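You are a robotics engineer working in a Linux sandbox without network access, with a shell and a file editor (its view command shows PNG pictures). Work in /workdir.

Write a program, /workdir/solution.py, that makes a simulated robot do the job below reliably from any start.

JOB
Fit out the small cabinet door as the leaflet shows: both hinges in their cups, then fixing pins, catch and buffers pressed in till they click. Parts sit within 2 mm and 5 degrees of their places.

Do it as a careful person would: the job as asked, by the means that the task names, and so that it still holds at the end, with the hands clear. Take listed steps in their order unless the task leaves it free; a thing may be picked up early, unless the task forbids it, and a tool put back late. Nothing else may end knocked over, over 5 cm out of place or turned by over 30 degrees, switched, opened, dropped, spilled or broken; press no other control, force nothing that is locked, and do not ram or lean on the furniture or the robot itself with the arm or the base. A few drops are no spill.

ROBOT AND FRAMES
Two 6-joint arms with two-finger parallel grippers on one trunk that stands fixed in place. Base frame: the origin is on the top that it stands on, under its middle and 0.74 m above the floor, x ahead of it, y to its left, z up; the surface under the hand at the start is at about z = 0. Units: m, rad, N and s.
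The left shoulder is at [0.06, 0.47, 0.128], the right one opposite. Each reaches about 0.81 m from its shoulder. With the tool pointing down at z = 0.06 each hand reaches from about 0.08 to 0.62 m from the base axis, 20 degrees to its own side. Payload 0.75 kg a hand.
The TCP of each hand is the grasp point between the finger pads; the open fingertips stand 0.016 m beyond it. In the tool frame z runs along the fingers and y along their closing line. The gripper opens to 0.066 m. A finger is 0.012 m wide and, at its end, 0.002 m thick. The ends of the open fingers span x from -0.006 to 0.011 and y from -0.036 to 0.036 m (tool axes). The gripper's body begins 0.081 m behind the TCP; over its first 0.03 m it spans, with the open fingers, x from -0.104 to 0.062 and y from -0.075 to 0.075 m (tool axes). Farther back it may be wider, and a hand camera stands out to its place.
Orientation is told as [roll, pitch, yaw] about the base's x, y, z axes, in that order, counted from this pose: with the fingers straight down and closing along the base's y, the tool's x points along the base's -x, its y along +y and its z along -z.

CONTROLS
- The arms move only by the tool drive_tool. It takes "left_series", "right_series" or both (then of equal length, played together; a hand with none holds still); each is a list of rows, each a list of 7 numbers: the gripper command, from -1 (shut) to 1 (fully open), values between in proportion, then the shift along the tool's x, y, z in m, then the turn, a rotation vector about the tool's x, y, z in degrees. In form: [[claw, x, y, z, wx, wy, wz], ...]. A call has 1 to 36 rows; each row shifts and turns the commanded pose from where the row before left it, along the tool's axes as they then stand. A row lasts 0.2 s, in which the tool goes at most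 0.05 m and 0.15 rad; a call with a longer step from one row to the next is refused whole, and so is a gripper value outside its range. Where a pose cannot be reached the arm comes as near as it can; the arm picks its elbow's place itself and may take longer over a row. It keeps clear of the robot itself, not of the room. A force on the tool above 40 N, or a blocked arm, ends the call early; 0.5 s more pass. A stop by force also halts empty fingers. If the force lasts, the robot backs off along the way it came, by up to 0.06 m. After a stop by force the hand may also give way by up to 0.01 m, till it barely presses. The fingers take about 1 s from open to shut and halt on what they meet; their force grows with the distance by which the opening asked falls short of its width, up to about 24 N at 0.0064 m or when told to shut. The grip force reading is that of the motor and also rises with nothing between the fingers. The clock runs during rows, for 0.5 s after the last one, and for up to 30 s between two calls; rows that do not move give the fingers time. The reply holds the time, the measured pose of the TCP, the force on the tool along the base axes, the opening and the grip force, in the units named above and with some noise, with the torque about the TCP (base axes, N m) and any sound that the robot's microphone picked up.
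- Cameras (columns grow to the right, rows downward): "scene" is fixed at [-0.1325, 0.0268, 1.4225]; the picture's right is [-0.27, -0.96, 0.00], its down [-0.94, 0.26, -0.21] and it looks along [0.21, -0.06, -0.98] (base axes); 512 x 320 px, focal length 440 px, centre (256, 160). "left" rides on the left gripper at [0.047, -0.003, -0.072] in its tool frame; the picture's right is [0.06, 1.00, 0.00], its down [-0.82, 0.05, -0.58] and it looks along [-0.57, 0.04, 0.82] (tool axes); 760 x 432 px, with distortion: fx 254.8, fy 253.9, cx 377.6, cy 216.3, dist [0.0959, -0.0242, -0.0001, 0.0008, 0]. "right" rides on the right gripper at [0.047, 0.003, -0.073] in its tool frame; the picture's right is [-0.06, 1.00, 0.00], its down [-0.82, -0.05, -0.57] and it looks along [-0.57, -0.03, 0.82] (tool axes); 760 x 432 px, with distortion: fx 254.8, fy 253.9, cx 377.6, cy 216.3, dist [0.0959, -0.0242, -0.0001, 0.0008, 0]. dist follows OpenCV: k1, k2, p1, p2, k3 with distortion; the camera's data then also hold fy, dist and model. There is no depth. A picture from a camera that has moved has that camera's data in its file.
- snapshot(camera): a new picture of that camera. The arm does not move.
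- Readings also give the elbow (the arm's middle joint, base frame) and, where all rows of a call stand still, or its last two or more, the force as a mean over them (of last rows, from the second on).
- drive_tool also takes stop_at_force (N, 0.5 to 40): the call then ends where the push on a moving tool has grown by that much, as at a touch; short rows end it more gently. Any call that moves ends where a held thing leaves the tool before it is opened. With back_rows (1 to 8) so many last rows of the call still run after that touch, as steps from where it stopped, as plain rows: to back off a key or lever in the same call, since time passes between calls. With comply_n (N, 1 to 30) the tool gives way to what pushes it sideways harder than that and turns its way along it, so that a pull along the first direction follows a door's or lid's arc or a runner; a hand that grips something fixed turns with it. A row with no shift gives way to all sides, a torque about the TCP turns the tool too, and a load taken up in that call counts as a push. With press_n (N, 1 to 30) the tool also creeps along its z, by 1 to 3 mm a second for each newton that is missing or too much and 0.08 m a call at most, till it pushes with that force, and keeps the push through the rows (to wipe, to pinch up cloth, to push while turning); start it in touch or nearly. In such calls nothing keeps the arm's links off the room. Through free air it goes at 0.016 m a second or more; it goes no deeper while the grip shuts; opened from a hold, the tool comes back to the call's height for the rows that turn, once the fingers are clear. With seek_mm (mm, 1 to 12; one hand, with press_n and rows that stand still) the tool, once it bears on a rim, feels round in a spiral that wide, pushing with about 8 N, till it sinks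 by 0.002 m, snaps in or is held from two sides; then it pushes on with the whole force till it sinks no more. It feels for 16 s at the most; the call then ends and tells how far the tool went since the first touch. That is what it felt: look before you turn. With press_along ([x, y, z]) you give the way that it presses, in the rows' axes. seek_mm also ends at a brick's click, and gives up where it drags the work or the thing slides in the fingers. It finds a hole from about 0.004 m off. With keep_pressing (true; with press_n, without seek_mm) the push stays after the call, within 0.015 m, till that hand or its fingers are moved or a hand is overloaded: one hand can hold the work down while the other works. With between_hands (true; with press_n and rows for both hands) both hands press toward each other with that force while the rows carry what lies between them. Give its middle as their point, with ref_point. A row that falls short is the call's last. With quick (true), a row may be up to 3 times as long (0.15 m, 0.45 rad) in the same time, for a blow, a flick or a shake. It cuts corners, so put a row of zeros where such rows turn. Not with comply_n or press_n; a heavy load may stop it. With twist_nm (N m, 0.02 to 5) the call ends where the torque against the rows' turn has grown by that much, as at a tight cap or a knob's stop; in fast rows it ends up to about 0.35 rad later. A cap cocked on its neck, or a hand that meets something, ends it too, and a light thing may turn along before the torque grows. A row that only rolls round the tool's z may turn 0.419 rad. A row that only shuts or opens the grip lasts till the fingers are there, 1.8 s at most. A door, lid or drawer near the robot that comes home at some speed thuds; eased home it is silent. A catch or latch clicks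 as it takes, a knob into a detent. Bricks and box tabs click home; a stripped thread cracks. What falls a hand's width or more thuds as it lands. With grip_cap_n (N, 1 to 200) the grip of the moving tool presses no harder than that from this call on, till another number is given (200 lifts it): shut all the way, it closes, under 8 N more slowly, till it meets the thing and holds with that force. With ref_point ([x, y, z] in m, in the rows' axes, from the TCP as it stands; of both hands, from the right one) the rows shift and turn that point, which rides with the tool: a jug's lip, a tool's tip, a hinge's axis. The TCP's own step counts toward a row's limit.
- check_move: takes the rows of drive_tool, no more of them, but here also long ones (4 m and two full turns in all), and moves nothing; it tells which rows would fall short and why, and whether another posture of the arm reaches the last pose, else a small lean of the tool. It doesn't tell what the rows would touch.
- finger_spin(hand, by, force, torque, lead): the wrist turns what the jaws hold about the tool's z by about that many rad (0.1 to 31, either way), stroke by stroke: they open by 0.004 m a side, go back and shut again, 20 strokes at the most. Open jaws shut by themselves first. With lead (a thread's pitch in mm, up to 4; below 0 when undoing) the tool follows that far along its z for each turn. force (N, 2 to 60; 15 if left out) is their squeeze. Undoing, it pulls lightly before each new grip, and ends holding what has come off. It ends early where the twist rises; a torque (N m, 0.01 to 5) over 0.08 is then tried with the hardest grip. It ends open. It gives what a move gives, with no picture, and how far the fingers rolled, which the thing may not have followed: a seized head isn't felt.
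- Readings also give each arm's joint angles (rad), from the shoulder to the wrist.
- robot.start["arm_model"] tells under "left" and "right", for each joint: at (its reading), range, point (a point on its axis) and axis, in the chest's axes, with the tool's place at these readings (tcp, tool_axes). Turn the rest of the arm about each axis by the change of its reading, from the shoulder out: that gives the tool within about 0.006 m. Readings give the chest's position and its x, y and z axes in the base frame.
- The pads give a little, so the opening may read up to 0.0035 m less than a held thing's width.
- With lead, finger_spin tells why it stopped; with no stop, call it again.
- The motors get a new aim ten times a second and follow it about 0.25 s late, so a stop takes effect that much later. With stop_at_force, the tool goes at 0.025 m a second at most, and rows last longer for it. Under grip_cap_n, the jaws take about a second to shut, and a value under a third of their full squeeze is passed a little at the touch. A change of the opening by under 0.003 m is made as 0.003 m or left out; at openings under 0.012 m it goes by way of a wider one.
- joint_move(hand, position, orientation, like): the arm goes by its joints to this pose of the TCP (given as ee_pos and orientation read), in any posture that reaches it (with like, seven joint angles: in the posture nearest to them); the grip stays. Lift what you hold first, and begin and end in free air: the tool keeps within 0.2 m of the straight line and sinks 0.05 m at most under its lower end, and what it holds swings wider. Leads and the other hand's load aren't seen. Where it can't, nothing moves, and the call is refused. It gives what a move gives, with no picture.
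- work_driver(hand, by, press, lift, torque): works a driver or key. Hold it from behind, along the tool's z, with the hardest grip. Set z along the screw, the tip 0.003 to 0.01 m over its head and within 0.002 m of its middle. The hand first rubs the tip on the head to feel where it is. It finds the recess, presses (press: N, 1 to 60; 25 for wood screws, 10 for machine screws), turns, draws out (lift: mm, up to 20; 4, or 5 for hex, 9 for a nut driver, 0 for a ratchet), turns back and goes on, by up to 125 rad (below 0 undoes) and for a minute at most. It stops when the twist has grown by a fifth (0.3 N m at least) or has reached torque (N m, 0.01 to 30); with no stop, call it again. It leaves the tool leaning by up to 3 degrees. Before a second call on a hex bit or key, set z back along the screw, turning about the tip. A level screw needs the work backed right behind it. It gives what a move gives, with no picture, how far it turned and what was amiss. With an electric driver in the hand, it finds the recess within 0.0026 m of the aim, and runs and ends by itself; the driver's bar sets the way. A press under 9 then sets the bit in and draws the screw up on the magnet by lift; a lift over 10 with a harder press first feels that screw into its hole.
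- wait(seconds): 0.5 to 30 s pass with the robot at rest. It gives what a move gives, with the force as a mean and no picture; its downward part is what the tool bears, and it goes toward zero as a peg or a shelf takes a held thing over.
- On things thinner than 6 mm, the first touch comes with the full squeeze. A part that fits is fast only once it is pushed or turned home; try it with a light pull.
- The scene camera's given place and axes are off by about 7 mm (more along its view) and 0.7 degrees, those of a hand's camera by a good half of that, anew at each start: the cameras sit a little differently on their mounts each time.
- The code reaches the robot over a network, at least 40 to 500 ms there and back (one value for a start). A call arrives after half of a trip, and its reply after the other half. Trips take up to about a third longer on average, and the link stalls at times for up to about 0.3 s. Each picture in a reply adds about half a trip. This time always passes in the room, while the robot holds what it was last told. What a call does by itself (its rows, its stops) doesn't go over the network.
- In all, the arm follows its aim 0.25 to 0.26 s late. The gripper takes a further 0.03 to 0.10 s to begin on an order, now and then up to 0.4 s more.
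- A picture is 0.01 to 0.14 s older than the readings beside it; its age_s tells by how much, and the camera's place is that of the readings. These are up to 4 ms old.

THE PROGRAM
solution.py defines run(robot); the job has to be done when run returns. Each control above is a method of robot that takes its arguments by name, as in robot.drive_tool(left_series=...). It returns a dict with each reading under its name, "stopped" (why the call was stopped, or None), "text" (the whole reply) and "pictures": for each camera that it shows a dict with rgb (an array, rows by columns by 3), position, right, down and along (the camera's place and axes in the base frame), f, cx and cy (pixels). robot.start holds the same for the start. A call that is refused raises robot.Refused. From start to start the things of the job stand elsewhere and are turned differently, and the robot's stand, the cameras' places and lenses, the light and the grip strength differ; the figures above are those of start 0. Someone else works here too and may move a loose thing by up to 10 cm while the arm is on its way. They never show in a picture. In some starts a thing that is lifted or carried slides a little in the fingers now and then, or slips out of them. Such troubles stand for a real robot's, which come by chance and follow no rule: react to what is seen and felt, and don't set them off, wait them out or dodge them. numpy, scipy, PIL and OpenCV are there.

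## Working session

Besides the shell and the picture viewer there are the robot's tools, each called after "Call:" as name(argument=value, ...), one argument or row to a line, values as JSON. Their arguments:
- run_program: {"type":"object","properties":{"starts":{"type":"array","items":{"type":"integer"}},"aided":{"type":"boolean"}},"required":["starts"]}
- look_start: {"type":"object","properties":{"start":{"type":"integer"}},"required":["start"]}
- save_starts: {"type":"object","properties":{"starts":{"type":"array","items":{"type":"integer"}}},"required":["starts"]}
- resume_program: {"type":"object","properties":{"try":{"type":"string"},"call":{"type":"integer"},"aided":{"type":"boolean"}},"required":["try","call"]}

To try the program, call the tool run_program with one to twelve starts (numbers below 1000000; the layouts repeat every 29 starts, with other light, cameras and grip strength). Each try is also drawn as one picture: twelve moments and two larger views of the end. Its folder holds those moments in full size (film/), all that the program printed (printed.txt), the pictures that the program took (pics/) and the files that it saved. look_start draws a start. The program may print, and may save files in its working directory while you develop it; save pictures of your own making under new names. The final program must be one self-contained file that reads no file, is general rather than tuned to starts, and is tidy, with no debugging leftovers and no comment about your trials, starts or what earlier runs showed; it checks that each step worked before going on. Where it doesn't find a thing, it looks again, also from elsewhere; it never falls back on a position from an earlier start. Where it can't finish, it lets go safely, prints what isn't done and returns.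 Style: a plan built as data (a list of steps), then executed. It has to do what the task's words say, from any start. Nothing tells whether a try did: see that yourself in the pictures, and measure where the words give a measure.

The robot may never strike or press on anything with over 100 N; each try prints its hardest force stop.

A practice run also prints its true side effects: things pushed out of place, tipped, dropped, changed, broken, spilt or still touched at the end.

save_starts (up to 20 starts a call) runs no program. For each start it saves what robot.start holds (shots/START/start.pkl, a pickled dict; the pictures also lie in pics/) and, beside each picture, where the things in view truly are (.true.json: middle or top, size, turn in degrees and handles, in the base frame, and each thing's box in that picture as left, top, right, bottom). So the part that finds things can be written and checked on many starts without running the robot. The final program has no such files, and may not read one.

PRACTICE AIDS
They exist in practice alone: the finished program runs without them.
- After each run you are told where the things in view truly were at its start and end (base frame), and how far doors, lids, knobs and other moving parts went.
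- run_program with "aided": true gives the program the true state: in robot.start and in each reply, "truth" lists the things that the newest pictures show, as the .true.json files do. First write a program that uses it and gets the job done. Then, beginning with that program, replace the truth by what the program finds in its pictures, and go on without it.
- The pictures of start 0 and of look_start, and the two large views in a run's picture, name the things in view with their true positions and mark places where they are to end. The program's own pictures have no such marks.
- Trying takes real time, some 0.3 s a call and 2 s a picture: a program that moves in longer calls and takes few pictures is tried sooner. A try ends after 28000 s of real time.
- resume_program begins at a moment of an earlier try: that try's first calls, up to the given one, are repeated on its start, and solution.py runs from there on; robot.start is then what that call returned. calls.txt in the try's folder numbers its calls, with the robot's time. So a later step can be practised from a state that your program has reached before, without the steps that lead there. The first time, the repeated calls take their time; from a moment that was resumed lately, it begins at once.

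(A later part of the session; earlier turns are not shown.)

```bash
cd /workdir && cat src/10_geometry.py src/20_arm.py
```

```text
import copy
import itertools
import re
from dataclasses import dataclass, replace
from functools import cache, cached_property

import cv2
import numpy as np
from scipy import ndimage
from scipy.spatial.transform import Rotation

MM = 1e-3
DEG = np.pi / 180
X, Y, UP = np.eye(3)


class Trouble(Exception):
    """A step did not work out; the caller may look again and retry."""


# ---------------------------------------------------------------- geometry

def rot(vector):
    return cv2.Rodrigues(np.asarray(vector, float))[0]


def rotvec(matrix):
    return Rotation.from_matrix(matrix).as_rotvec()


def unit(vector):
    return vector / (np.linalg.norm(vector, axis=-1, keepdims=True) + 1e-12)


def wrap(angle):
    return (angle + np.pi) % (2 * np.pi) - np.pi


def heading(angle):
    return np.array([np.cos(angle), np.sin(angle), 0.0])


def bearing(vector):
    return np.arctan2(vector[1], vector[0])


def frame(position=(0, 0, 0), axes=np.eye(3)):
    pose = np.eye(4)
    pose[:3, :3], pose[:3, 3] = axes, position
    return pose


def inverse(pose):
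    return frame(-pose[:3, :3].T @ pose[:3, 3], pose[:3, :3].T)


def carry(pose, points):
    """Points given in the pose's own axes, expressed in its parent's."""
    return np.asarray(points) @ pose[:3, :3].T + pose[:3, 3]


def nudged(pose, twist):
    """The pose shifted by twist[:3] and turned about itself by twist[3:]."""
    return frame(pose[:3, 3] + twist[:3], rot(twist[3:]) @ pose[:3, :3])


def shifted(pose, shift):
    return frame(pose[:3, 3] + shift, pose[:3, :3])


def twist_between(first, second):
    return np.r_[second[:3, 3] - first[:3, 3], rotvec(second[:3, :3] @ first[:3, :3].T)]


def tool_axes(azimuth, lean=0.0, side=0.0):
    """Fingers down, the hand's camera facing the azimuth; lean swings the fingers that way."""
    return rot(UP * azimuth) @ rot(X * side) @ rot(Y * (np.pi - lean))


def gradient(function, size, step=1e-5):
    """A vector function's value at zero and its Jacobian there."""
    value = function(np.zeros(size))
    return value, np.stack([(function(d) - value) / step for d in np.eye(size) * step], -1)


def ramp(values, zero, one):
    return np.clip((values - zero) / (one - zero), 0, 1)


def leeway(shift, rise, tilt, turn):
    """How far a pose may be off: sideways and up in mm, in tilt and turn in degrees."""
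    return np.diag([shift * MM, shift * MM, rise * MM, tilt * DEG, tilt * DEG, turn * DEG])


def block(xs, ys, zs):
    """The corners of a box given in millimetres."""
    return np.array(list(itertools.product(xs, ys, zs))) * MM


def turned(profile, x=0.0, y=0.0, count=20):
    """Points on an upright round body with a profile of (radius, height), all in millimetres."""
    return np.array([[x, y, height] + radius * heading(2 * np.pi * k / count)
                     for radius, height in profile for k in range(count)]) * MM


def box_distance(points, boxes):
    """How far each point is from the nearest of some upright boxes, each given by two corners; below 0 inside."""
    beyond = np.maximum(boxes[:, 0] - points[:, None], points[:, None] - boxes[:, 1])
    return np.min(np.linalg.norm(np.maximum(beyond, 0), axis=2) + np.minimum(beyond.max(axis=2), 0), axis=1)


# ---------------------------------------------------------------- the arm

ROWS_A_CALL = 36
WAIST_LIMIT = 1.325                 # farther inward the arm meets the robot's body
SAG = np.array([0, 3.2, 2.2, 0, 0, 0]) * 1e-3                # rad per N m of own weight
GIVE = np.array([3.2, 6.3, 3.2, 25, 25, 25]) * 1e-3          # rad per N m of a push
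STICTION = np.array([2.6, 17.5, 5.8, 2.8, 2.8, 2.0]) * 1e-3  # rad of command lost to friction
JERK = np.array([1.6, 1.8, 2.4, 2.8, 2.8, 3.5]) * 1e-3       # rad by which a small move scatters
# Spread of the calibration: base pose, joint zeros, joint flex, camera mount.
CALIBRATION_SPREAD = np.r_[[10 * MM] * 2, 3 * MM, [0.5 * DEG] * 2, 2 * DEG,
                           [1.0 * DEG] * 3, [3.0 * DEG] * 2, 4.0 * DEG,
                           [0.001] * 2, 0.01, [5 * MM] * 3, [0.5 * DEG] * 3]


class Kinematics:
    """Closed-form model of one arm, with a calibration from read joints to the true pose."""

    def __init__(self, start, side):
        model = start["arm_model"][side]
        points = np.array(model["point"]) + start["chest position"]
        upper = points[3] - points[1]
        self.shoulder = points[1]
        self.upper = np.linalg.norm(upper)
        self.fore = np.linalg.norm(points[5] - points[3])
        self.hand = np.linalg.norm(np.array(model["tcp"]) - model["point"][5])
        forward = np.cross(model["axis"][1], UP)
        self.crook = np.arctan2(upper @ forward, upper[2]) - model["at"][1]
        self.limits = np.array(model["range"])[[0, 1, 3, 4, 5, 6]] + [0.06, -0.06]
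        self.limits[0] = -WAIST_LIMIT, WAIST_LIMIT
        self.calibration = np.zeros(len(CALIBRATION_SPREAD))

    def links(self, q):
        """Elbow, wrist and tool pose of the ideal arm."""
        waist = rot(UP * q[0])
        fore = waist @ rot(Y * (q[1] + q[2]))
        elbow = self.shoulder + self.upper * waist @ rot(Y * (q[1] + self.crook))[:, 2]
        wrist = elbow + self.fore * fore[:, 2]
        axes = fore @ rot(UP * q[3]) @ rot(Y * q[4]) @ rot(UP * q[5])
        return elbow, wrist, frame(wrist + self.hand * axes[:, 2], axes)

    def ideal_pose(self, q):
        return self.links(q)[2]

    def ideal_joints(self, pose):
        """Joints of the ideal arm for a tool pose, elbow up; at full stretch where it is too far."""
        wrist = pose[:3, 3] - self.hand * pose[:3, 2] - self.shoulder
        span = np.linalg.norm(wrist)
        bend = np.arccos(np.clip((span ** 2 - self.upper ** 2 - self.fore ** 2) / (2 * self.upper * self.fore), -1, 1))
        upper = (np.arctan2(np.hypot(*wrist[:2]), wrist[2])
                 - np.arctan2(self.fore * np.sin(bend), self.upper + self.fore * np.cos(bend)))
        waist = bearing(wrist)
        rest = (rot(UP * waist) @ rot(Y * (upper + bend))).T @ pose[:3, :3]
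        return np.array([waist, upper - self.crook, bend + self.crook, bearing(rest[:, 2]),
                         np.arccos(np.clip(rest[2, 2], -1, 1)), np.arctan2(rest[2, 1], -rest[2, 0])])

    def weight(self, q):
        """Rough torque of the arm's own weight on each pitch joint, N m."""
        upper = self.upper * np.sin(q[1] + self.crook)
        fore = self.fore * np.sin(q[1] + q[2])
        hand = 0.09 * np.sin(q[1] + q[2] + q[4] * np.cos(q[3]))
        wrist = 7.8 * hand
        elbow = wrist + 11.5 * fore
        return np.array([0, elbow + 20.7 * upper, elbow, 0, wrist, 0])

    def joint_errors(self, q, calibration):
        flex = np.zeros(6)
        flex[[1, 2, 4]] = calibration[12:15]
        return calibration[6:12] + flex * self.weight(q)

    def base_error(self, calibration):
        return nudged(frame(self.shoulder), calibration[:6]) @ frame(-self.shoulder)

    def true_pose(self, q, calibration=None):
        calibration = self.calibration if calibration is None else calibration
        return self.base_error(calibration) @ self.ideal_pose(q + self.joint_errors(q, calibration))

    def joints_for(self, pose):
        """Read joints that put the tool at a true pose."""
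        q = self.ideal_joints(inverse(self.base_error(self.calibration)) @ pose)
        q = q - self.joint_errors(q - self.calibration[6:12], self.calibration)
        return np.r_[q[:5], wrap(q[5])]

    def slack(self, q):
        """How far the joints keep from their ends, from full stretch and from a straight wrist."""
        return min(np.min(q - self.limits[:, 0]), np.min(self.limits[:, 1] - q),
                   q[2] - self.crook - 0.25, q[4] - 0.15, 2.2 - abs(q[3]))


class Arm(Kinematics):
    """Moves one arm in true poses, making up for sag and joint friction."""

    def __init__(self, robot, side):
        super().__init__(robot.start, side)
        self.robot, self.side = robot, side
        self.outward = 1 if side == "left" else -1
        self.opening = OPENING          # as asked for
        self.held = None                # the part in its fingers, in the tool's axes
        self.grasp = None               # that part's pose when the fingers closed
        self.clicks = 0                 # how many it has heard
        self.stiction = STICTION.copy()
        self.play = np.zeros(6)         # where each joint stands within its friction, -1 to 1
        self.drift = np.eye(4)          # what the last picture found beyond the calibration
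        self.sightings = []
        self.white = np.ones(3)         # the colour that its camera gives to white
        self.take(robot.start)
        self.given_mount = inverse(self.ideal_pose(self.q)) @ camera_pose(robot.start["pictures"][side])

    def take(self, reply):
        """Keep the readings of a reply."""
        self.reply = reply
        axes = Rotation.from_euler("xyz", reply[self.side + "_orientation"]).as_matrix()
        self.q = self.ideal_joints(frame(reply[self.side + "_ee_pos"], axes @ np.diag([-1, 1, -1])))
        self.width = reply[self.side + "_grip_width"]
        self.force = np.array(reply[self.side + "_wrist_force"])

    @property
    def pose(self):
        return self.drift @ self.true_pose(self.q)

    @property
    def claw(self):
        return float(np.clip(2 * self.opening / OPENING - 1, -1, 1))

    def mount(self, calibration=None):
        """The camera's pose in the tool's axes."""
        calibration = self.calibration if calibration is None else calibration
        return nudged(self.given_mount, calibration[15:21])

    def joints_at(self, pose):
        q = self.joints_for(inverse(self.drift) @ pose)
        if self.slack(q) < -0.03:
            raise Trouble(f"the {self.side} arm cannot reach there")
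        return q

    def friction(self, q):
        loaded = np.ones(6)
        loaded[1] = 0.45 + 0.55 * abs(self.weight(q)[1]) / 7.0
        return self.stiction * loaded

    def command_for(self, q, play):
        return q - SAG * self.weight(q) + self.friction(q) * play

    def rows_through(self, commands):
        poses = [self.ideal_pose(c) for c in commands]
        steps = [inverse(a) @ b for a, b in zip(poses, poses[1:])]
        return [np.r_[self.claw, step[:3, 3], rotvec(step[:3, :3]) / DEG].round(7).tolist() for step in steps]

    def row_shares(self, path):
        """Each step of a way through joint positions, as a share of the longest row that the robot takes."""
        steps = np.array([twist_between(a, b) for a, b in itertools.pairwise(map(self.ideal_pose, path))])
        return np.maximum(np.linalg.norm(steps[:, :3], axis=1) / 0.05, np.linalg.norm(steps[:, 3:], axis=1) / 0.15)

    def in_rows(self, path):
        """A way through joint positions, in even steps that each suit one row."""
        marks = np.r_[0, np.cumsum(self.row_shares(path) / 0.62 + 1e-6)]
        at = np.linspace(0, marks[-1], int(marks[-1]) + 2)[1:]
        return list(np.stack([np.interp(at, marks, column) for column in np.transpose(path)], -1))

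    def joint_line(self, start, goal):
        return self.in_rows(np.linspace(start, goal, 12))

    def drive(self, commands, **options):
        """Play the steps from each commanded joint position to the next; False where that ended early or fell short."""
        steps = zip(commands, commands[1:], self.row_shares(commands))
        rows = self.rows_through([commands[0], *(between for first, second, share in steps
                                                 for between in np.linspace(first, second, 2 + int(share / 0.9))[1:])])
        for first in range(0, len(rows), ROWS_A_CALL):
            try:
                self.take(self.robot.drive_tool(**{self.side + "_series": rows[first:first + ROWS_A_CALL]}, **options))
            except self.robot.Refused as refusal:
                raise Trouble(f"a move of the {self.side} arm was refused: {refusal}") from refusal
            self.clicks += bool(re.search(r"heard:.*(snap|click)", self.reply["text"]))
            if self.reply["stopped"] or "out of reach" in self.reply["text"]:
                return False
        return True

    def commands_along(self, path):
        """What to command for a way from here through joint positions, and the joints' play at its end."""
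        play, marks = 0.4 * self.play, self.q
        commands = [self.command_for(self.q, self.play)]
        for index, q in enumerate(path):
            ahead = path[min(index + 1, len(path) - 1)] - marks
            play = np.where(np.abs(ahead) > 0.0007, np.sign(ahead), play)
            marks = np.where(np.abs(q - marks) > 0.0007, q, marks)
            commands.append(self.command_for(q, play))
        return commands, play

    def follow(self, path, **options):
        """Go through a list of joint positions, one row for each, and learn from the lag how the joints stick."""
        start, before = self.q, self.play
        commands, play = self.commands_along(path)
        done = self.drive(commands, **options)
        lag = (commands[-1] - self.command_for(self.q, 0)) / self.friction(self.q)
        if not done:
            self.play = 0.5 * play
        elif np.abs(path[-1] - start).max() > 0.08:
            self.play = play
        else:
            driven = np.abs(play) == 1
            stuck = driven & ((self.q - start) * play < 0.001)
            self.play = np.clip(np.where(driven, 0.6 * lag + 0.4 * play, lag), -2, 2)
            self.play = np.where(stuck, 0.85 * play, self.play)
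            turning = driven & (play * before < 0)
            self.stiction *= np.where(turning, 1 + 0.2 * np.clip(lag * play - 1, -0.4, 0.4), 1)
            self.stiction = np.clip(self.stiction, 0.5 * STICTION, 1.8 * STICTION)
        return done

    def objections(self, path):
        """Where the robot, with its fingers as they are, finds a way out of reach or too near to itself.

        Gives whether it does so anywhere, and whether at the way's end.
        """
        commands = self.commands_along(path)[0]
        rows = self.rows_through(commands[:-2:1 + len(commands) // 30] + commands[-2:])
        try:
            text = self.robot.check_move(**{self.side + "_series": rows})["text"]
        except self.robot.Refused:
            return True, False
        short = re.search(r"would fall short: row ([\d, ]+)", text)
        return bool(short), bool(short) and int(short[1].split(",")[-1]) >= len(rows) - 1

    def slide(self, goal, pace=0.015, **options):
        """Take the tool to a true pose along a straight line."""
        start = self.pose
        twist = twist_between(start, goal)
        count = int(max(np.linalg.norm(twist[:3]) / pace, np.linalg.norm(twist[3:]) / 0.08)) + 1
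        path = [self.joints_at(nudged(start, twist * (k + 1) / count)) for k in range(count)]
        return self.follow(path, **options)

    def settle(self, goal, point=(0, 0, 0.012), within=0.6 * MM, tries=8):
        """Correct in free air till a point of the tool is where the goal pose puts it.

        The joints move in small jerks, so each correction uses as few of them as it can.
        Gives the distance that is left.
        """
        def miss(change):
            pose = self.drift @ self.true_pose(self.q + change)
            return np.r_[(carry(pose, point) - carry(goal, point)) * [1, 1, 0.7],
                         0.025 * twist_between(goal, pose)[3:]]

        for attempt in range(tries + 1):
            error, slope = gradient(miss, 6)
            left = np.linalg.norm(error)
            if left < within * (1 + attempt / tries / 2) or attempt == tries:
                return left
            options = []
            for chosen in list(itertools.product((0, 1), repeat=6))[1:]:
                change = -np.linalg.lstsq(slope * chosen, error, rcond=None)[0] * chosen
                change = np.sign(change) * np.maximum(np.abs(change), 0.7 * JERK)
                scatter = np.sum((slope * chosen * JERK) ** 2)
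                options.append((np.sum((error + slope @ change) ** 2) + 0.6 * scatter, change))
            change = min(options, key=lambda option: option[0])[1]
            steps = 2 + int(np.abs(change).max() / 0.04)
            self.follow([self.q + change * min(k + 1, steps) / steps for k in range(steps + 1)])

    def slope_at(self, point):
        """How a point of the tool shifts and turns with each joint."""
        tip = self.pose @ frame(point)
        return gradient(lambda d: twist_between(tip, self.drift @ self.true_pose(self.q + d) @ frame(point)), 6)[1]

    def push(self, point, most):
        """Push straight down with a point of the tool, harder step by step, till a click or that force.

        Each joint is commanded ahead by what it yields, so the point does not wander. Gives where it got to.
        """
        start, clicks = carry(self.pose, point), self.clicks
        command = self.command_for(self.q, self.play)
        for _ in range(22):
            moved, slope = carry(self.pose, point) - start, self.slope_at(point)
            change = np.linalg.solve(slope, np.r_[-0.6 * moved[:2], np.zeros(4)]) - 3.0 * GIVE * slope[2]
            done = self.drive(np.linspace(command, command + change, 3))
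            command = command + change
            if not done or self.clicks > clicks or self.force[2] > most or moved[2] < -0.016:
                break
        reached, self.play = carry(self.pose, point), np.zeros(6)
        if done:
            self.drive(np.linspace(command, self.command_for(self.q, 0), 4))
        return reached

    def ease_off(self):
        """Take back a downward push without lifting the tool."""
        for _ in range(2):
            if self.force[2] > 3.5:
                self.drive(np.linspace(self.q, self.q + (self.force[2] - 2) * GIVE * self.slope_at(np.zeros(3))[2], 3))
                self.play = np.clip(self.play, -0.8, 0.8)

    def open_to(self, width):
        self.opening = width
        return self.drive([self.q, self.q])

    def snapshot(self):
        """A picture, placed where the calibration expects the camera."""
        picture = self.robot.snapshot(camera=self.side)["pictures"][self.side]
        q = self.ideal_joints(camera_pose(picture) @ inverse(self.given_mount))
        return View(picture, self.true_pose(q) @ self.mount(), q, self.mount(), self.width, self.white)

    def learn(self, view, information):
        """Add a camera pose that was measured on the door to the calibration."""
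        doubt = np.linalg.inv(information + np.eye(6)) + leeway(0.3, 0.3, 0.07, 0.07) ** 2
        self.sightings.append((view.q, view.pose, np.linalg.cholesky(np.linalg.inv(doubt)).T))
        self.calibrate()

    def calibrate(self):
        """Fit the calibration to all camera poses measured on the door so far."""
        def misses(calibration):
            mount = self.mount(calibration)
            return np.array([root @ twist_between(seen, self.true_pose(q, calibration) @ mount)
                             for q, seen, root in self.sightings])

        for _ in range(3):
            miss, slope = gradient(lambda d: misses(self.calibration + d), len(self.calibration), 1e-6)
            trust = 1 / (1 + np.sum(miss ** 2, axis=1) / max(20, 3 * np.median(np.sum(miss ** 2, axis=1))))
            normal = np.einsum("n,nij,nik->jk", trust, slope, slope) + np.diag(CALIBRATION_SPREAD ** -2)
            pull = np.einsum("n,nij,ni->j", trust, slope, miss) + self.calibration / CALIBRATION_SPREAD ** 2
            self.calibration = self.calibration - np.linalg.solve(normal, pull)
```

```bash
cd /workdir && cat src/50_parts.py src/60_bench.py
```

```text
# ---------------------------------------------------------------- the parts
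# A part's axes: z runs up out of its hole, and the origin is in the face that it is seated on.

@dataclass(eq=False)
class Grip:
    """Where the fingers can close on a part, in millimetres, and how well it holds there."""
    centre: tuple
    axis: np.ndarray
    width: float
    merit: float = 1.0


def round_grips(head, shaft, length, middle):
    """Grips on a round part that lies with its x up, given its diameters; the lesser ones are for tight places."""
    places = ((5.5, head, 1.0), (0, head, 0.45), (10.5, head, 0.4), (-9.5, shaft, 0.3))
    rolls = ((0, 1.0), (13, 0.6), (-13, 0.6), (24, 0.3), (-24, 0.3))
    return ([Grip((0, 0, z), heading((90 + roll) * DEG), width, merit * upright)
             for z, width, merit in places for roll, upright in rolls]
            + [Grip((0, y, middle), UP, length, merit) for y, merit in ((0, 0.4), (2.5, 0.2), (-2.5, 0.2))])


@dataclass(eq=False)
class Kind:
    name: str
    count: int              # how many the leaflet lists
    solids: list            # convex pieces, as points
    rests: list             # the ways that it lies on a level face, as turns; the usual one first
    grips: list             # the first one is the one that it is fitted with
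    leans: tuple            # the hand's lean in degrees when it takes the part to fit it
    proud: float = 0.0      # how far it stands out of its seat till it is pressed
    symmetry: int = 1       # in how many turns about its z it looks the same
    faces: list = None      # the pieces that show in a picture, where others mirror the table
    marks: list = ()        # round marks and holes on those faces
    colour: str = "grey"
    tone: tuple = (0, 9)    # how light it looks against the door's white

    def __post_init__(self):
        self.faces = self.faces or self.solids
        self.points = np.concatenate(self.solids)
        self.boxes = np.array([[solid.min(axis=0), solid.max(axis=0)] for solid in self.solids])
        self.corners = np.concatenate([block(*box.T / MM) for box in self.boxes])
        self.middle = (self.points.min(axis=0) + self.points.max(axis=0)) / 2
        self.radius = np.linalg.norm(self.points - self.middle, axis=1).max()
        self.depth, self.top = -self.points[:, 2].min(), self.points[:, 2].max()

    def lying(self, place, yaw, rest=None):
        """The pose with its middle over a place on a level face."""
        axes = rot(UP * yaw) @ (self.rests[0] if rest is None else rest)
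        lift = -np.min(self.points @ axes[2])
        return frame(place + UP * lift - (axes @ self.middle) * [1, 1, 0], axes)

    def righted(self, pose, up=UP):
        """Of the poses that look the same, the one whose x points most nearly up."""
        step = 2 * np.pi / self.symmetry
        return pose @ frame(axes=rot(UP * step * np.round(bearing(up @ pose[:3, :3]) / step)))

    def tipped(self, pose):
        """By how much a pose is turned about its y from the usual way to lie."""
        return wrap(bearing(pose[2, [2, 0]]) - bearing(self.rests[0][2, [2, 0]]))

    def odds(self, pose):
        """A factor that favours the usual way to lie over others that look about as good."""
        return 1 - 0.15 * ramp(abs(self.tipped(pose)), 8 * DEG, 60 * DEG)


def lying_over(*degrees):
    return [rot(-Y * angle * DEG) for angle in degrees]


FLANGE = np.concatenate([turned([(4.3, 0), (4.3, 2)], x, y, 12) for x in (-15.8, -6.4) for y in (-30.3, 30.3)])
HINGE = Kind("hinge", 2, [turned([(17.5, -11.5), (17.5, 0)]), FLANGE, block((3.6, 55.4), (-8.1, 8.1), (4, 18.8))],
             rests=lying_over(0, -24),
             grips=[*(Grip((x, 0, 13), Y, 16.2, merit) for x, merit in ((23, 1.0), (36, 0.6), (48, 0.3))),
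                    *(Grip((-11.1, y, 1), X, 18, 0.25) for y in (28, -28))],
             leans=(25, 19, 30, 12),
             faces=[block((3.6, 55.4), (-8.1, 8.1), [18.8]), FLANGE],
             marks=[turned([(3.6, 2)], -11, y) for y in (26, -26)] + [turned([(3.9, 18.8)], x) for x in (27.5, 45.4)])
PIN = Kind("pin", 4, [turned([(6, 0), (6, 9), (5.3, 10)]), turned([(3, 0), (3, -9.5), (1.1, -12.6)])],
           rests=lying_over(90, 180), grips=round_grips(12, 6, 22.6, -1.3), leans=(52, 49), proud=0.0065,
           symmetry=360, colour="black", tone=(0, 0.32))
BUFFER = Kind("buffer", 2, [turned([(7.5, 0), (7.5, 8.6), (4, 10.5)]), turned([(4, 0), (4, -7), (2.5, -9)])],
              rests=lying_over(90, 64, 180), grips=round_grips(15, 8, 19.5, 0.75), leans=(52, 49), proud=0.0025,
              symmetry=360, tone=(0.36, 0.85))
CATCH_CASE = [block((-8, 8), (-23, 23), (0, 12.4)),
              *(turned([(2.5, 0), (2.5, -7), (0.8, -10)], 0, y) for y in (16, -16))]
CATCH = Kind("catch", 1, [*CATCH_CASE, block((-5, 5), (-14, 14), (12.4, 13.6))], rests=lying_over(90, 54, 180),
             grips=[Grip((0, 0, 7), Y, 46), Grip((0, 0, 6.8), UP, 13.6), Grip((0, 0, 6.2), X, 16),
                    Grip((0, 0, 1), Y, 46, 0.4), Grip((0, 0, 12), Y, 46, 0.4),
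                    *(Grip((0, y, 1.8), UP, 23.6, 0.3) for y in (16, -16))],
             leans=(52, 49), proud=0.003, symmetry=2, faces=CATCH_CASE, colour="red")


@dataclass(eq=False)
class Part:
    kind: Kind
    pose: np.ndarray
    match: float = 0.0      # the share of its outline that the pictures bore out

    @property
    def place(self):
        return carry(self.pose, self.kind.middle)

    @property
    def bodies(self):
        return [carry(self.pose, solid) for solid in self.kind.solids]

    @property
    def bottom(self):
        return carry(self.pose, self.kind.points)[:, 2].min()


def hull(pixels):
    """Indices of the points on their convex outline, in the order that keeps it on the right."""
    return cv2.convexHull(np.float32(pixels), returnPoints=False)[:, 0]


def outline(view, kind, pose):
    """Points of a part that lie on an edge in the picture, and the edge's outward direction there."""
    rings = [piece[hull(view.project(carry(pose, piece)))] for piece in [*kind.faces, *kind.marks]]
    corners = [view.project(carry(pose, ring)) for ring in rings]
    sides = [np.roll(ring, -1, axis=0) - ring for ring in corners]
    normals = [unit(side[:, ::-1] * [1, -1]) for side in sides]
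    points, across = [], []
    for index, ring in enumerate(rings):
        lengths = np.r_[0, np.cumsum(np.linalg.norm(sides[index], axis=1))]
        count = int(np.clip(lengths[-1] / 2.5, 8, 90))
        at = np.interp((np.arange(count) + 0.5) / count * lengths[-1], lengths, np.arange(len(lengths)))
        first, share = np.minimum(at.astype(int), len(ring) - 1), at[:, None] % 1
        spots = ring[first] * (1 - share) + np.roll(ring, -1, axis=0)[first] * share
        beyond = view.project(carry(pose, spots)) + normals[index][first]
        shown = np.ones(count, bool)
        for other in range(len(kind.faces) if index < len(kind.faces) else 0):
            depth = np.einsum("nmi,mi->nm", beyond[:, None] - corners[other], normals[other]).max(axis=1)
            shown &= (depth > 0.5) | (other == index)
        points.append(spots[shown])
        across.append(normals[index][first][shown])
    return np.concatenate(points), np.concatenate(across)


def part_edges(view, kind, pixels, across, reach):
    """Near each pixel of an outline: the offset of the clearest edge, its strength, and if it is in view."""
    offsets = np.arange(-reach - 1.5, reach + 1.6, 0.5)
    spots = pixels[:, None] + offsets[:, None] * across[:, None]
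    light, tint = sample(view.light, spots, 0), sample(-2.5 * view.redness if kind.colour == "red" else view.warmth, spots, 0)
    step = (light[:, 4:] - light[:, :-4]) / (light.mean(axis=1, keepdims=True) + 15)
    step = (step if kind.colour == "black" else np.abs(step)) + 1.2 * (tint[:, 4:] - tint[:, :-4])
    rows = np.arange(len(pixels))
    peak = 1 + np.argmax(step[:, 1:-1] * (1 - 0.4 * (offsets[3:-3] / reach) ** 2), axis=1)
    before, top, after = (step[rows, peak + k] for k in (-1, 0, 1))
    offset = offsets[2:-2][peak] + np.clip(0.25 * (before - after) / np.minimum(before - 2 * top + after, -1e-6), -0.5, 0.5)
    return offset, top, sample(view.free, pixels, 0) > 0.99


def fit_part(views, kind, pose, spread, reach=4.0):
    """Bring a pose onto the edges in some views; spread is how far it may be off, as a 6 x 6 root."""
    guess, bloom = pose, 0.0
    prior = np.diag(np.r_[np.zeros(6), 0.4 ** -2])
    prior[:6, :6] = np.linalg.inv(spread @ spread.T)
    for reach in np.round(np.geomspace(reach, 2, 2 + int(reach / 2)) * 2) / 2:
        seen = []
        for view in views:
            points, across = outline(view, kind, pose)
            pixels = view.project(carry(pose, points))
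            offset, strength, shown = part_edges(view, kind, pixels, across, reach)
            seen.append((view, points[shown], (pixels + offset[:, None] * across)[shown], across[shown],
                         ramp(strength[shown], 0.03, 0.12), shown.mean()))

        def misses(change):
            moved = nudged(pose, change[:6])
            return np.concatenate([np.sum((view.project(carry(moved, points)) - edges) * across, axis=1)
                                   for view, points, edges, across, *_ in seen]) + bloom + change[6]

        clear = np.concatenate([entry[4] for entry in seen])
        if len(clear) < 8:
            return Part(kind, guess)
        for tolerance in reach / np.array([2, 3, 4]):
            miss, slope = gradient(misses, 7)
            trust = 0.5 * clear / (1 + (miss / tolerance) ** 2) / tolerance ** 2
            step = -np.linalg.solve(slope.T @ (slope * trust[:, None]) + prior,
                                    slope.T @ (trust * miss) + prior @ np.r_[twist_between(guess, pose), bloom])
            pose, bloom = nudged(pose, step[:6]), bloom + step[6]
    in_view = max(entry[5] for entry in seen)
    return Part(kind, pose, np.mean(clear * (np.abs(miss) < 1.0)) * ramp(in_view, 0.2, 0.8))


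def silhouette(view, kind, pose):
    return [cv2.convexHull(np.float32(view.project(carry(pose, face)))) for face in kind.faces]


def likeness(view, kind, on_door):
    """For each pixel, from 0 to 1, how much it looks like this kind of part and not like what lies under it."""
    if kind.colour == "red":
        return ramp(view.redness, 0.04, 0.10) * view.free
    white = morphed(view.light, cv2.MORPH_CLOSE, 61) + 1
    if kind.colour == "black":
        stands_out = ramp(view.light / white, 0.93, 0.78)
    elif kind is HINGE:
        rough = ramp(morphed(view.light, cv2.MORPH_GRADIENT, 3) / white, 0.04, 0.08)
        stands_out = morphed(rough * on_door * view.free, cv2.MORPH_CLOSE, 15)
    else:
        crisp = convex_patches((view.crispness > 0.018) * morphed(on_door * view.free, cv2.MORPH_ERODE, 13), 8)
        stands_out = morphed(convex_patches(morphed(crisp, cv2.MORPH_DILATE, 15), 0), cv2.MORPH_ERODE, 19)
    grey = ramp(view.warmth, 0.32, 0.16) * ramp(view.redness, -0.14, -0.08)
    return (grey * np.where(on_door, stands_out, 1) * view.free).astype(np.float32)


def edge_field(light):
    """The edges' directions as doubled angles, so that their sign does not count."""
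    slope = slopes(light)
    doubled = (slope / (np.abs(slope) + 1e-6)) ** 2 * ramp(np.abs(slope) / (light + 15), 0.01, 0.04)
    return cv2.GaussianBlur(np.dstack([doubled.real, doubled.imag]).astype(np.float32), (0, 0), 1.5)


def match_blob(view, kind, features, box, level):
    """The lying poses that best explain the patch in a box of the picture, each with its score."""
    centre = box[:2] + box[2:] / 2
    found = []
    for rest, yaw in itertools.product(kind.rests, range(0, 360, 10 if kind is HINGE else 15)):
        if abs(rest[2, 2]) > 0.99 and yaw * kind.symmetry >= 360:
            continue
        pose = kind.lying(UP * level, yaw * DEG, rest)
        height = carry(pose, np.concatenate(kind.faces).mean(axis=0))[2]
        start = view.on_level(centre, height)
        pose = shifted(pose, start * [1, 1, 0])
        shapes = silhouette(view, kind, pose)
        corners = np.concatenate(shapes)[:, 0]
        low = np.floor(corners.min(axis=0)) - 5
        size = np.int32(corners.max(axis=0) - low + 6)
        if size.max() > 360:
            continue
        inside = np.zeros(size[::-1], np.float32)
        for shape in shapes:
            cv2.fillPoly(inside, [np.int32((shape - low) * 16)], 1, shift=4)
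        around = cv2.dilate(inside, np.ones((7, 7))) - inside
        edges = edge_field(100 * inside + 50)
        template = np.dstack([inside / inside.sum() - 0.7 * around / around.sum(), 0.6 * edges / np.sum(edges ** 2)])
        play = np.int32(np.abs(box[2:] - size + 10) / 2 + 0.12 * size + 2)
        window = cv2.warpAffine(features, np.c_[np.eye(2), play - low], tuple(size + 2 * play), flags=cv2.INTER_NEAREST)
        _, score, _, shift = cv2.minMaxLoc(cv2.matchTemplate(window, template, cv2.TM_CCORR))
        found.append((score * kind.odds(pose), shifted(pose, view.on_level(centre + shift - play, height) - start)))
    return sorted(found, key=lambda entry: -entry[0])


def resemblance(view, part, like):
    """How well the pixels within a part's outline suit it, from 0 to 1."""
    shapes = silhouette(view, part.kind, part.pose)
    inside = view.filled(shapes) * view.free > 0
    around = (view.filled(shapes, 14) - view.filled(shapes, 6)) * view.free > 0
    if not inside.any() or not around.any():
        return 0.0
    white = view.light * np.where(view.warmth > 0.2, np.where(view.redness < -0.05, 1.4, 2.2), 1)
    tone = np.median(view.light[inside]) / (np.percentile(white[around], 65) + 1)
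    darkest, lightest = part.kind.tone
    return (ramp(like[inside].mean(), 0.3, 0.7)
            * ramp(tone, darkest - 0.15, darkest) * ramp(tone, lightest + 0.15, lightest))


def best_first(parts):
    return sorted(parts, key=lambda part: -part.match)


def distinct(parts):
    """Of parts that take up the same room, only the first."""
    def clash(first, second):
        return (np.linalg.norm((first.place - second.place)[:2]) < 0.009
                or box_distance(carry(inverse(first.pose), second.place[None]), first.kind.boxes)[0] < 0.004)

    kept = []
    for part in parts:
        if not any(clash(other, part) for other in kept):
            kept.append(part)
    return kept


def levelled(part, level):
    """The part lying flat on a level face where it nearly does; else None."""
    tilt = np.cross(max((part.pose[:3, :3] @ rest[2] for rest in part.kind.rests), key=lambda up: up[2]), UP)
    pose = nudged(part.pose, np.r_[0, 0, 0, tilt])
    pose = shifted(pose, part.place - carry(pose, part.kind.middle))
    gap = Part(part.kind, pose).bottom - level
    if np.linalg.norm(tilt) * part.kind.radius < 0.0025 and -0.005 < gap < 0.0025:
        return shifted(pose, -UP * gap)
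    return None


def find_parts(view, door, wanted, kinds):
    """The parts that lie loose in a view, at places for which wanted(place) holds."""
    on_door = view.filled([view.around(carry(door, DOOR_RIM))], 2)
    edges = edge_field(view.light) * (view.free * ramp(view.crispness, 0.004, 0.014))[..., None]
    found = []
    for kind in kinds:
        like = likeness(view, kind, on_door)
        joined = morphed(morphed(like > 0.6, cv2.MORPH_CLOSE, 9 if kind is HINGE else 1), cv2.MORPH_OPEN, 4)
        for *box, area in cv2.connectedComponentsWithStats(np.uint8(joined))[2][1:]:
            box = np.array(box, float)
            centre = box[:2] + box[2:] / 2
            level = DOOR_TOP * (from_rim(door, view.on_level(centre, DOOR_TOP)) < 0)
            place = view.on_level(centre, level + 0.008)
            usual = sum(map(cv2.contourArea, silhouette(view, kind, kind.lying(place - UP * 0.008, 0))))
            if not 0.2 < area / (usual + 1) < 4 or not wanted(place):
                continue
            for _ in range(1 + int(area / usual / 1.3)):
                tried = [fit_part([view], kind, pose, leeway(4, 1, 4, 10), 5 if kind is HINGE else 3)
                         for score, pose in match_blob(view, kind, np.dstack([like, edges]), box, level)[:4]
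                         if score > 0.45]
                tried = [Part(kind, part.pose, part.match * kind.odds(part.pose) * resemblance(view, part, like))
                         for part in tried]
                part = max(tried, key=lambda part: part.match, default=None)
                if part is None or part.match < 0.4:
                    break
                like = like * (1 - view.filled(silhouette(view, kind, part.pose), 1))
                found.append(part)
    return found


# ---------------------------------------------------------------- the bench

CELL = 0.002
GROUND = np.stack(np.meshgrid(np.arange(-0.1, 0.72, CELL), np.arange(-0.76, 0.76, CELL), [0.0],
                              indexing="ij"), -1)[:, :, 0]
RACK_TOP = 0.018
LEAFLET_HALF = np.array([0.0965, 0.21])
LEAFLET_TOP = 0.265
# The robot's round pieces: radius and height to keep clear of, and the radius that shows at the top.
TRUNK = [(0.05, 0.008, 0.05), (0.045, 2.0, 0.045)]
ARM_FOOT = [(0.109, 0.084, 0.07), (0.064, 0.11, 0.06), (0.04, 0.17, 0.04)]
LINK_RADII = np.array([0.045, 0.04, 0.04, 0.04, 0.04, 0.045, 0.04, 0.032])
FINGER_DEPTHS = (16, 13, 9, 4, -2, -9, -17, -26, -35, -47, -55, -68, -81)
# The gripper's rail, its motor block and its camera, as balls in the tool's axes.
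BODY = np.vstack([np.insert(block((-32, 0, 32), np.linspace(-75, 75, 9), (-81, -115)), 3, 0.004, axis=1),
                  np.insert(block((-104, -88, -70, -50), (-25, -8, 8, 25), (-81, -108, -135)), 3, 0.004, axis=1),
                  np.array([[56, -8, -85, 17], [56, 8, -85, 17]]) * MM])


def on_ground(image, points):
    return sample(image, (points[..., 1::-1] - GROUND[0, 0, 1::-1]) / CELL, 0)


def outside(mask):
    """For each cell of the ground, how far it lies outside a mask; below 0 within it."""
    cells = ndimage.distance_transform_edt(~mask) - ndimage.distance_transform_edt(mask)
    return np.float32(CELL * (cells - 0.5 * np.sign(cells)))


def beside_or_above(aside, above):
    return np.hypot(np.maximum(aside, 0), np.maximum(above, 0)) + np.minimum(np.maximum(aside, above), 0)


class Bench:
    """What stands and lies on the table, as far as it has been seen."""

    def __init__(self, door, arms):
        self.door = door
        self.posts = np.array([(0, 0, *body) for body in TRUNK]
                              + [(*arm.shoulder[:2], *body) for arm in arms for body in ARM_FOOT])
        self.loose, self.fitted = [], []
        self.votes = np.zeros((3, *GROUND.shape[:2]))
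        self.leaflet = door @ frame([DOOR_HALF[0] + LEAFLET_HALF[0] + 0.01, 0, -DOOR_TOP])
        self.leaflet_width = 0.38      # till it has been found
        self.from_racks = np.ones(GROUND.shape[:2], np.float32)
        self.from_walls = outside(np.abs(GROUND[..., 1]) > 0.58)

    def add(self, view):
        """Let a picture vote on which cells are bare table and which are racks."""
        yellow = np.float32((view.warmth > 0.3) & (view.redness < -0.05))
        wood = np.float32((view.warmth > 0.25) & (view.redness > -0.08))
        foot, top = view.project(GROUND + UP * 0.002), view.project(GROUND + UP * 0.012)
        steep = view.pose[2, 3] / np.linalg.norm(GROUND - view.pose[:3, 3], axis=2)
        weight = sample(view.free, foot, 0) * sample(view.free, top, 0) * steep ** 8
        self.votes += weight * np.array([np.ones_like(weight), sample(wood, foot, 0),
                                         sample(yellow, foot, 0) * sample(yellow, top, 0)])

    def map_out(self):
        """Turn the votes into racks, walls and the leaflet's place."""
        seen = self.votes[0] > 1e-4
        wood, yellow = self.votes[1:] / (self.votes[0] + 1e-9) > 0.5
        self.from_racks = outside(convex_patches(morphed(yellow, cv2.MORPH_OPEN, 3), 20) & (from_rim(self.door, GROUND) > 0))
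        nearest_seen = tuple(ndimage.distance_transform_edt(~seen, return_distances=False, return_indices=True))
        covered = morphed(~(wood | yellow)[nearest_seen], cv2.MORPH_OPEN, 21) > 0
        walls = covered & (np.abs(GROUND[..., 1]) > 0.5) & (GROUND[..., 0] > 0.22)
        walls[GROUND[:, 0, 0] <= 0.22] = walls[np.abs(GROUND[:, 0, 0] - 0.25).argmin()]
        self.from_walls = outside(walls | (np.abs(GROUND[..., 1]) > 0.72))
        self.find_leaflet(np.float32(covered) - 0.5)

    def find_leaflet(self, covered):
        """Match the front half of its foot to the covered patch behind the door."""
        grid = np.stack(np.meshgrid(np.arange(-0.021, 0.1, 0.006), np.arange(-0.249, 0.25, 0.006), [0]), -1)
        grid = grid.reshape(-1, 3)
        sign = np.where((grid[:, 0] > 0) & (np.abs(grid[:, 1]) < LEAFLET_HALF[1]), 1.0, -1.0)
        grid[:, 0] -= LEAFLET_HALF[0]
        best = np.r_[self.leaflet[:2, 3] + [0.05, 0], 0]
        for reach in (1.0, 0.2, 0.05):
            tried = best + np.array(list(itertools.product(np.linspace(-reach, reach, 11), repeat=3))) * [0.08, 0.2, 0.3]
            scores = [on_ground(covered, carry(frame([x, y, 0], rot(UP * yaw)), grid)) @ sign for x, y, yaw in tried]
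            best = tried[np.argmax(scores)]
        self.leaflet, self.leaflet_width = frame([*best[:2], 0], rot(UP * best[2])), LEAFLET_HALF[1]

    def level(self, points):
        """The height of the face under points."""
        return np.where(from_rim(self.door, points) < 0, DOOR_TOP, 0.0)

    def forget(self, part):
        self.loose, self.fitted = ([other for other in parts if other is not part]
                                   for parts in (self.loose, self.fitted))

    def missing(self, kind):
        return kind.count - sum(part.kind is kind for part in self.fitted)

    def parts(self):
        """The fitted parts, and the loose ones that are to be believed: clear enough, and not too many."""
        believed = []
        for part in best_first(self.loose):
            spare = self.missing(part.kind) - sum(other.kind is part.kind for other in believed)
            if self.missing(part.kind) and part.match > (0.5 if spare > 0 else 0.75):
                believed.append(part)
        return self.fitted + believed

    def from_leaflet(self, points):
        """How far points are from the leaflet, which stands like a tent; all behind its ridge counts as taken."""
        x, y, z = carry(inverse(self.leaflet), points).T
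        slope = unit(np.array([LEAFLET_TOP, LEAFLET_HALF[0]]))
        return beside_or_above(np.abs(y) - self.leaflet_width,
                               np.maximum((-x - LEAFLET_HALF[0]) * slope[0] + z * slope[1], z - LEAFLET_TOP))

    def from_tall(self, points):
        """How far points are from the walls and the leaflet, less a margin."""
        return np.minimum(on_ground(self.from_walls, points), self.from_leaflet(points)) - 0.004

    def from_robot(self, points):
        """How far points are from the robot's trunk and the feet of its arms."""
        aside = np.linalg.norm(points[:, None, :2] - self.posts[:, :2], axis=2) - self.posts[:, 2]
        return beside_or_above(aside, points[:, 2:] - self.posts[:, 3]).min(axis=1)

    def from_low(self, points, ignore=()):
        """How far points are from the racks, the door's sides and the parts."""
        rim = from_rim(self.door, points)
        distance = np.minimum(beside_or_above(on_ground(self.from_racks, points), points[:, 2] - RACK_TOP),
                              np.where(rim > 0, beside_or_above(rim, points[:, 2] - DOOR_TOP), 1))
        for part in self.parts():
            near = np.linalg.norm(points - part.place, axis=1) < part.kind.radius + 0.04
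            if near.any() and part not in ignore:
                apart = box_distance(carry(inverse(part.pose), points[near]), part.kind.boxes)
                distance[near] = np.minimum(distance[near], apart)
        return distance

    def bodies(self):
        """The leaflet and the robot's fixed pieces, each as points on a convex body."""
        heights = np.linspace(0, 1, 12)
        leaflet = np.array([(side * (1 - up) * LEAFLET_HALF[0], y * LEAFLET_HALF[1], up * LEAFLET_TOP)
                            for side in (1, -1) for y in np.linspace(-1, 1, 9) for up in heights])
        posts = [turned(np.linspace((radius - 4, 0), (shown, min(top, 400)), 12), x, y)
                 for x, y, radius, top, shown in self.posts / MM]
        return [carry(self.leaflet, leaflet), *posts]

    def could_lie(self, place):
        """Whether a loose part could be at this place."""
        point = np.r_[place[:2], 0.004][None]
        return -0.03 < place[0] < 0.66 and self.from_tall(point)[0] > 0.002 and self.from_robot(point)[0] > -0.012

    def clearance(self, arm, q, width, held=None, ignore=()):
        """How much room the arm has to spare; its fingertips may come close to the face under them.

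        The robot keeps off itself by its readings, so that room is needed in the read pose too.
        Room to the tall things counts half, since their places are less sure.
        """
        elbow, wrist, tool = arm.links(q)
        corner = arm.shoulder + rot(UP * q[0]) @ rot(Y * q[1]) @ UP * arm.upper * np.cos(arm.crook)
        links = np.vstack([np.linspace(elbow, wrist, 6), (wrist + tool[:3, 3] - 0.13 * tool[:3, 2]) / 2, corner])
        links = carry(arm.base_error(arm.calibration), links)
        spare = np.min(np.minimum(self.from_tall(links), links[:, 2] - 0.03) - LINK_RADII)

        fingers = np.concatenate([finger_points(width, side, FINGER_DEPTHS, 4) for side in (1, -1)])
        load = carry(held.pose, held.kind.corners) if held else np.zeros((0, 3))
        hand = np.concatenate([fingers, load, BODY[:, :3]])
        points = carry(arm.true_pose(q), hand)
        points[:len(fingers), 2] += 0.004 * (fingers[:, 2] > 0.008)
        radii = np.r_[np.zeros(len(fingers) + len(load)), BODY[:, 3]]
        distance = np.min([points[:, 2] - self.level(points), self.from_low(points, ignore),
                           self.from_robot(points) + 0.005, self.from_robot(carry(tool, hand))], axis=0)
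        return min(spare, np.min(distance - radii), 0.5 * np.min(self.from_tall(points) - radii))
```

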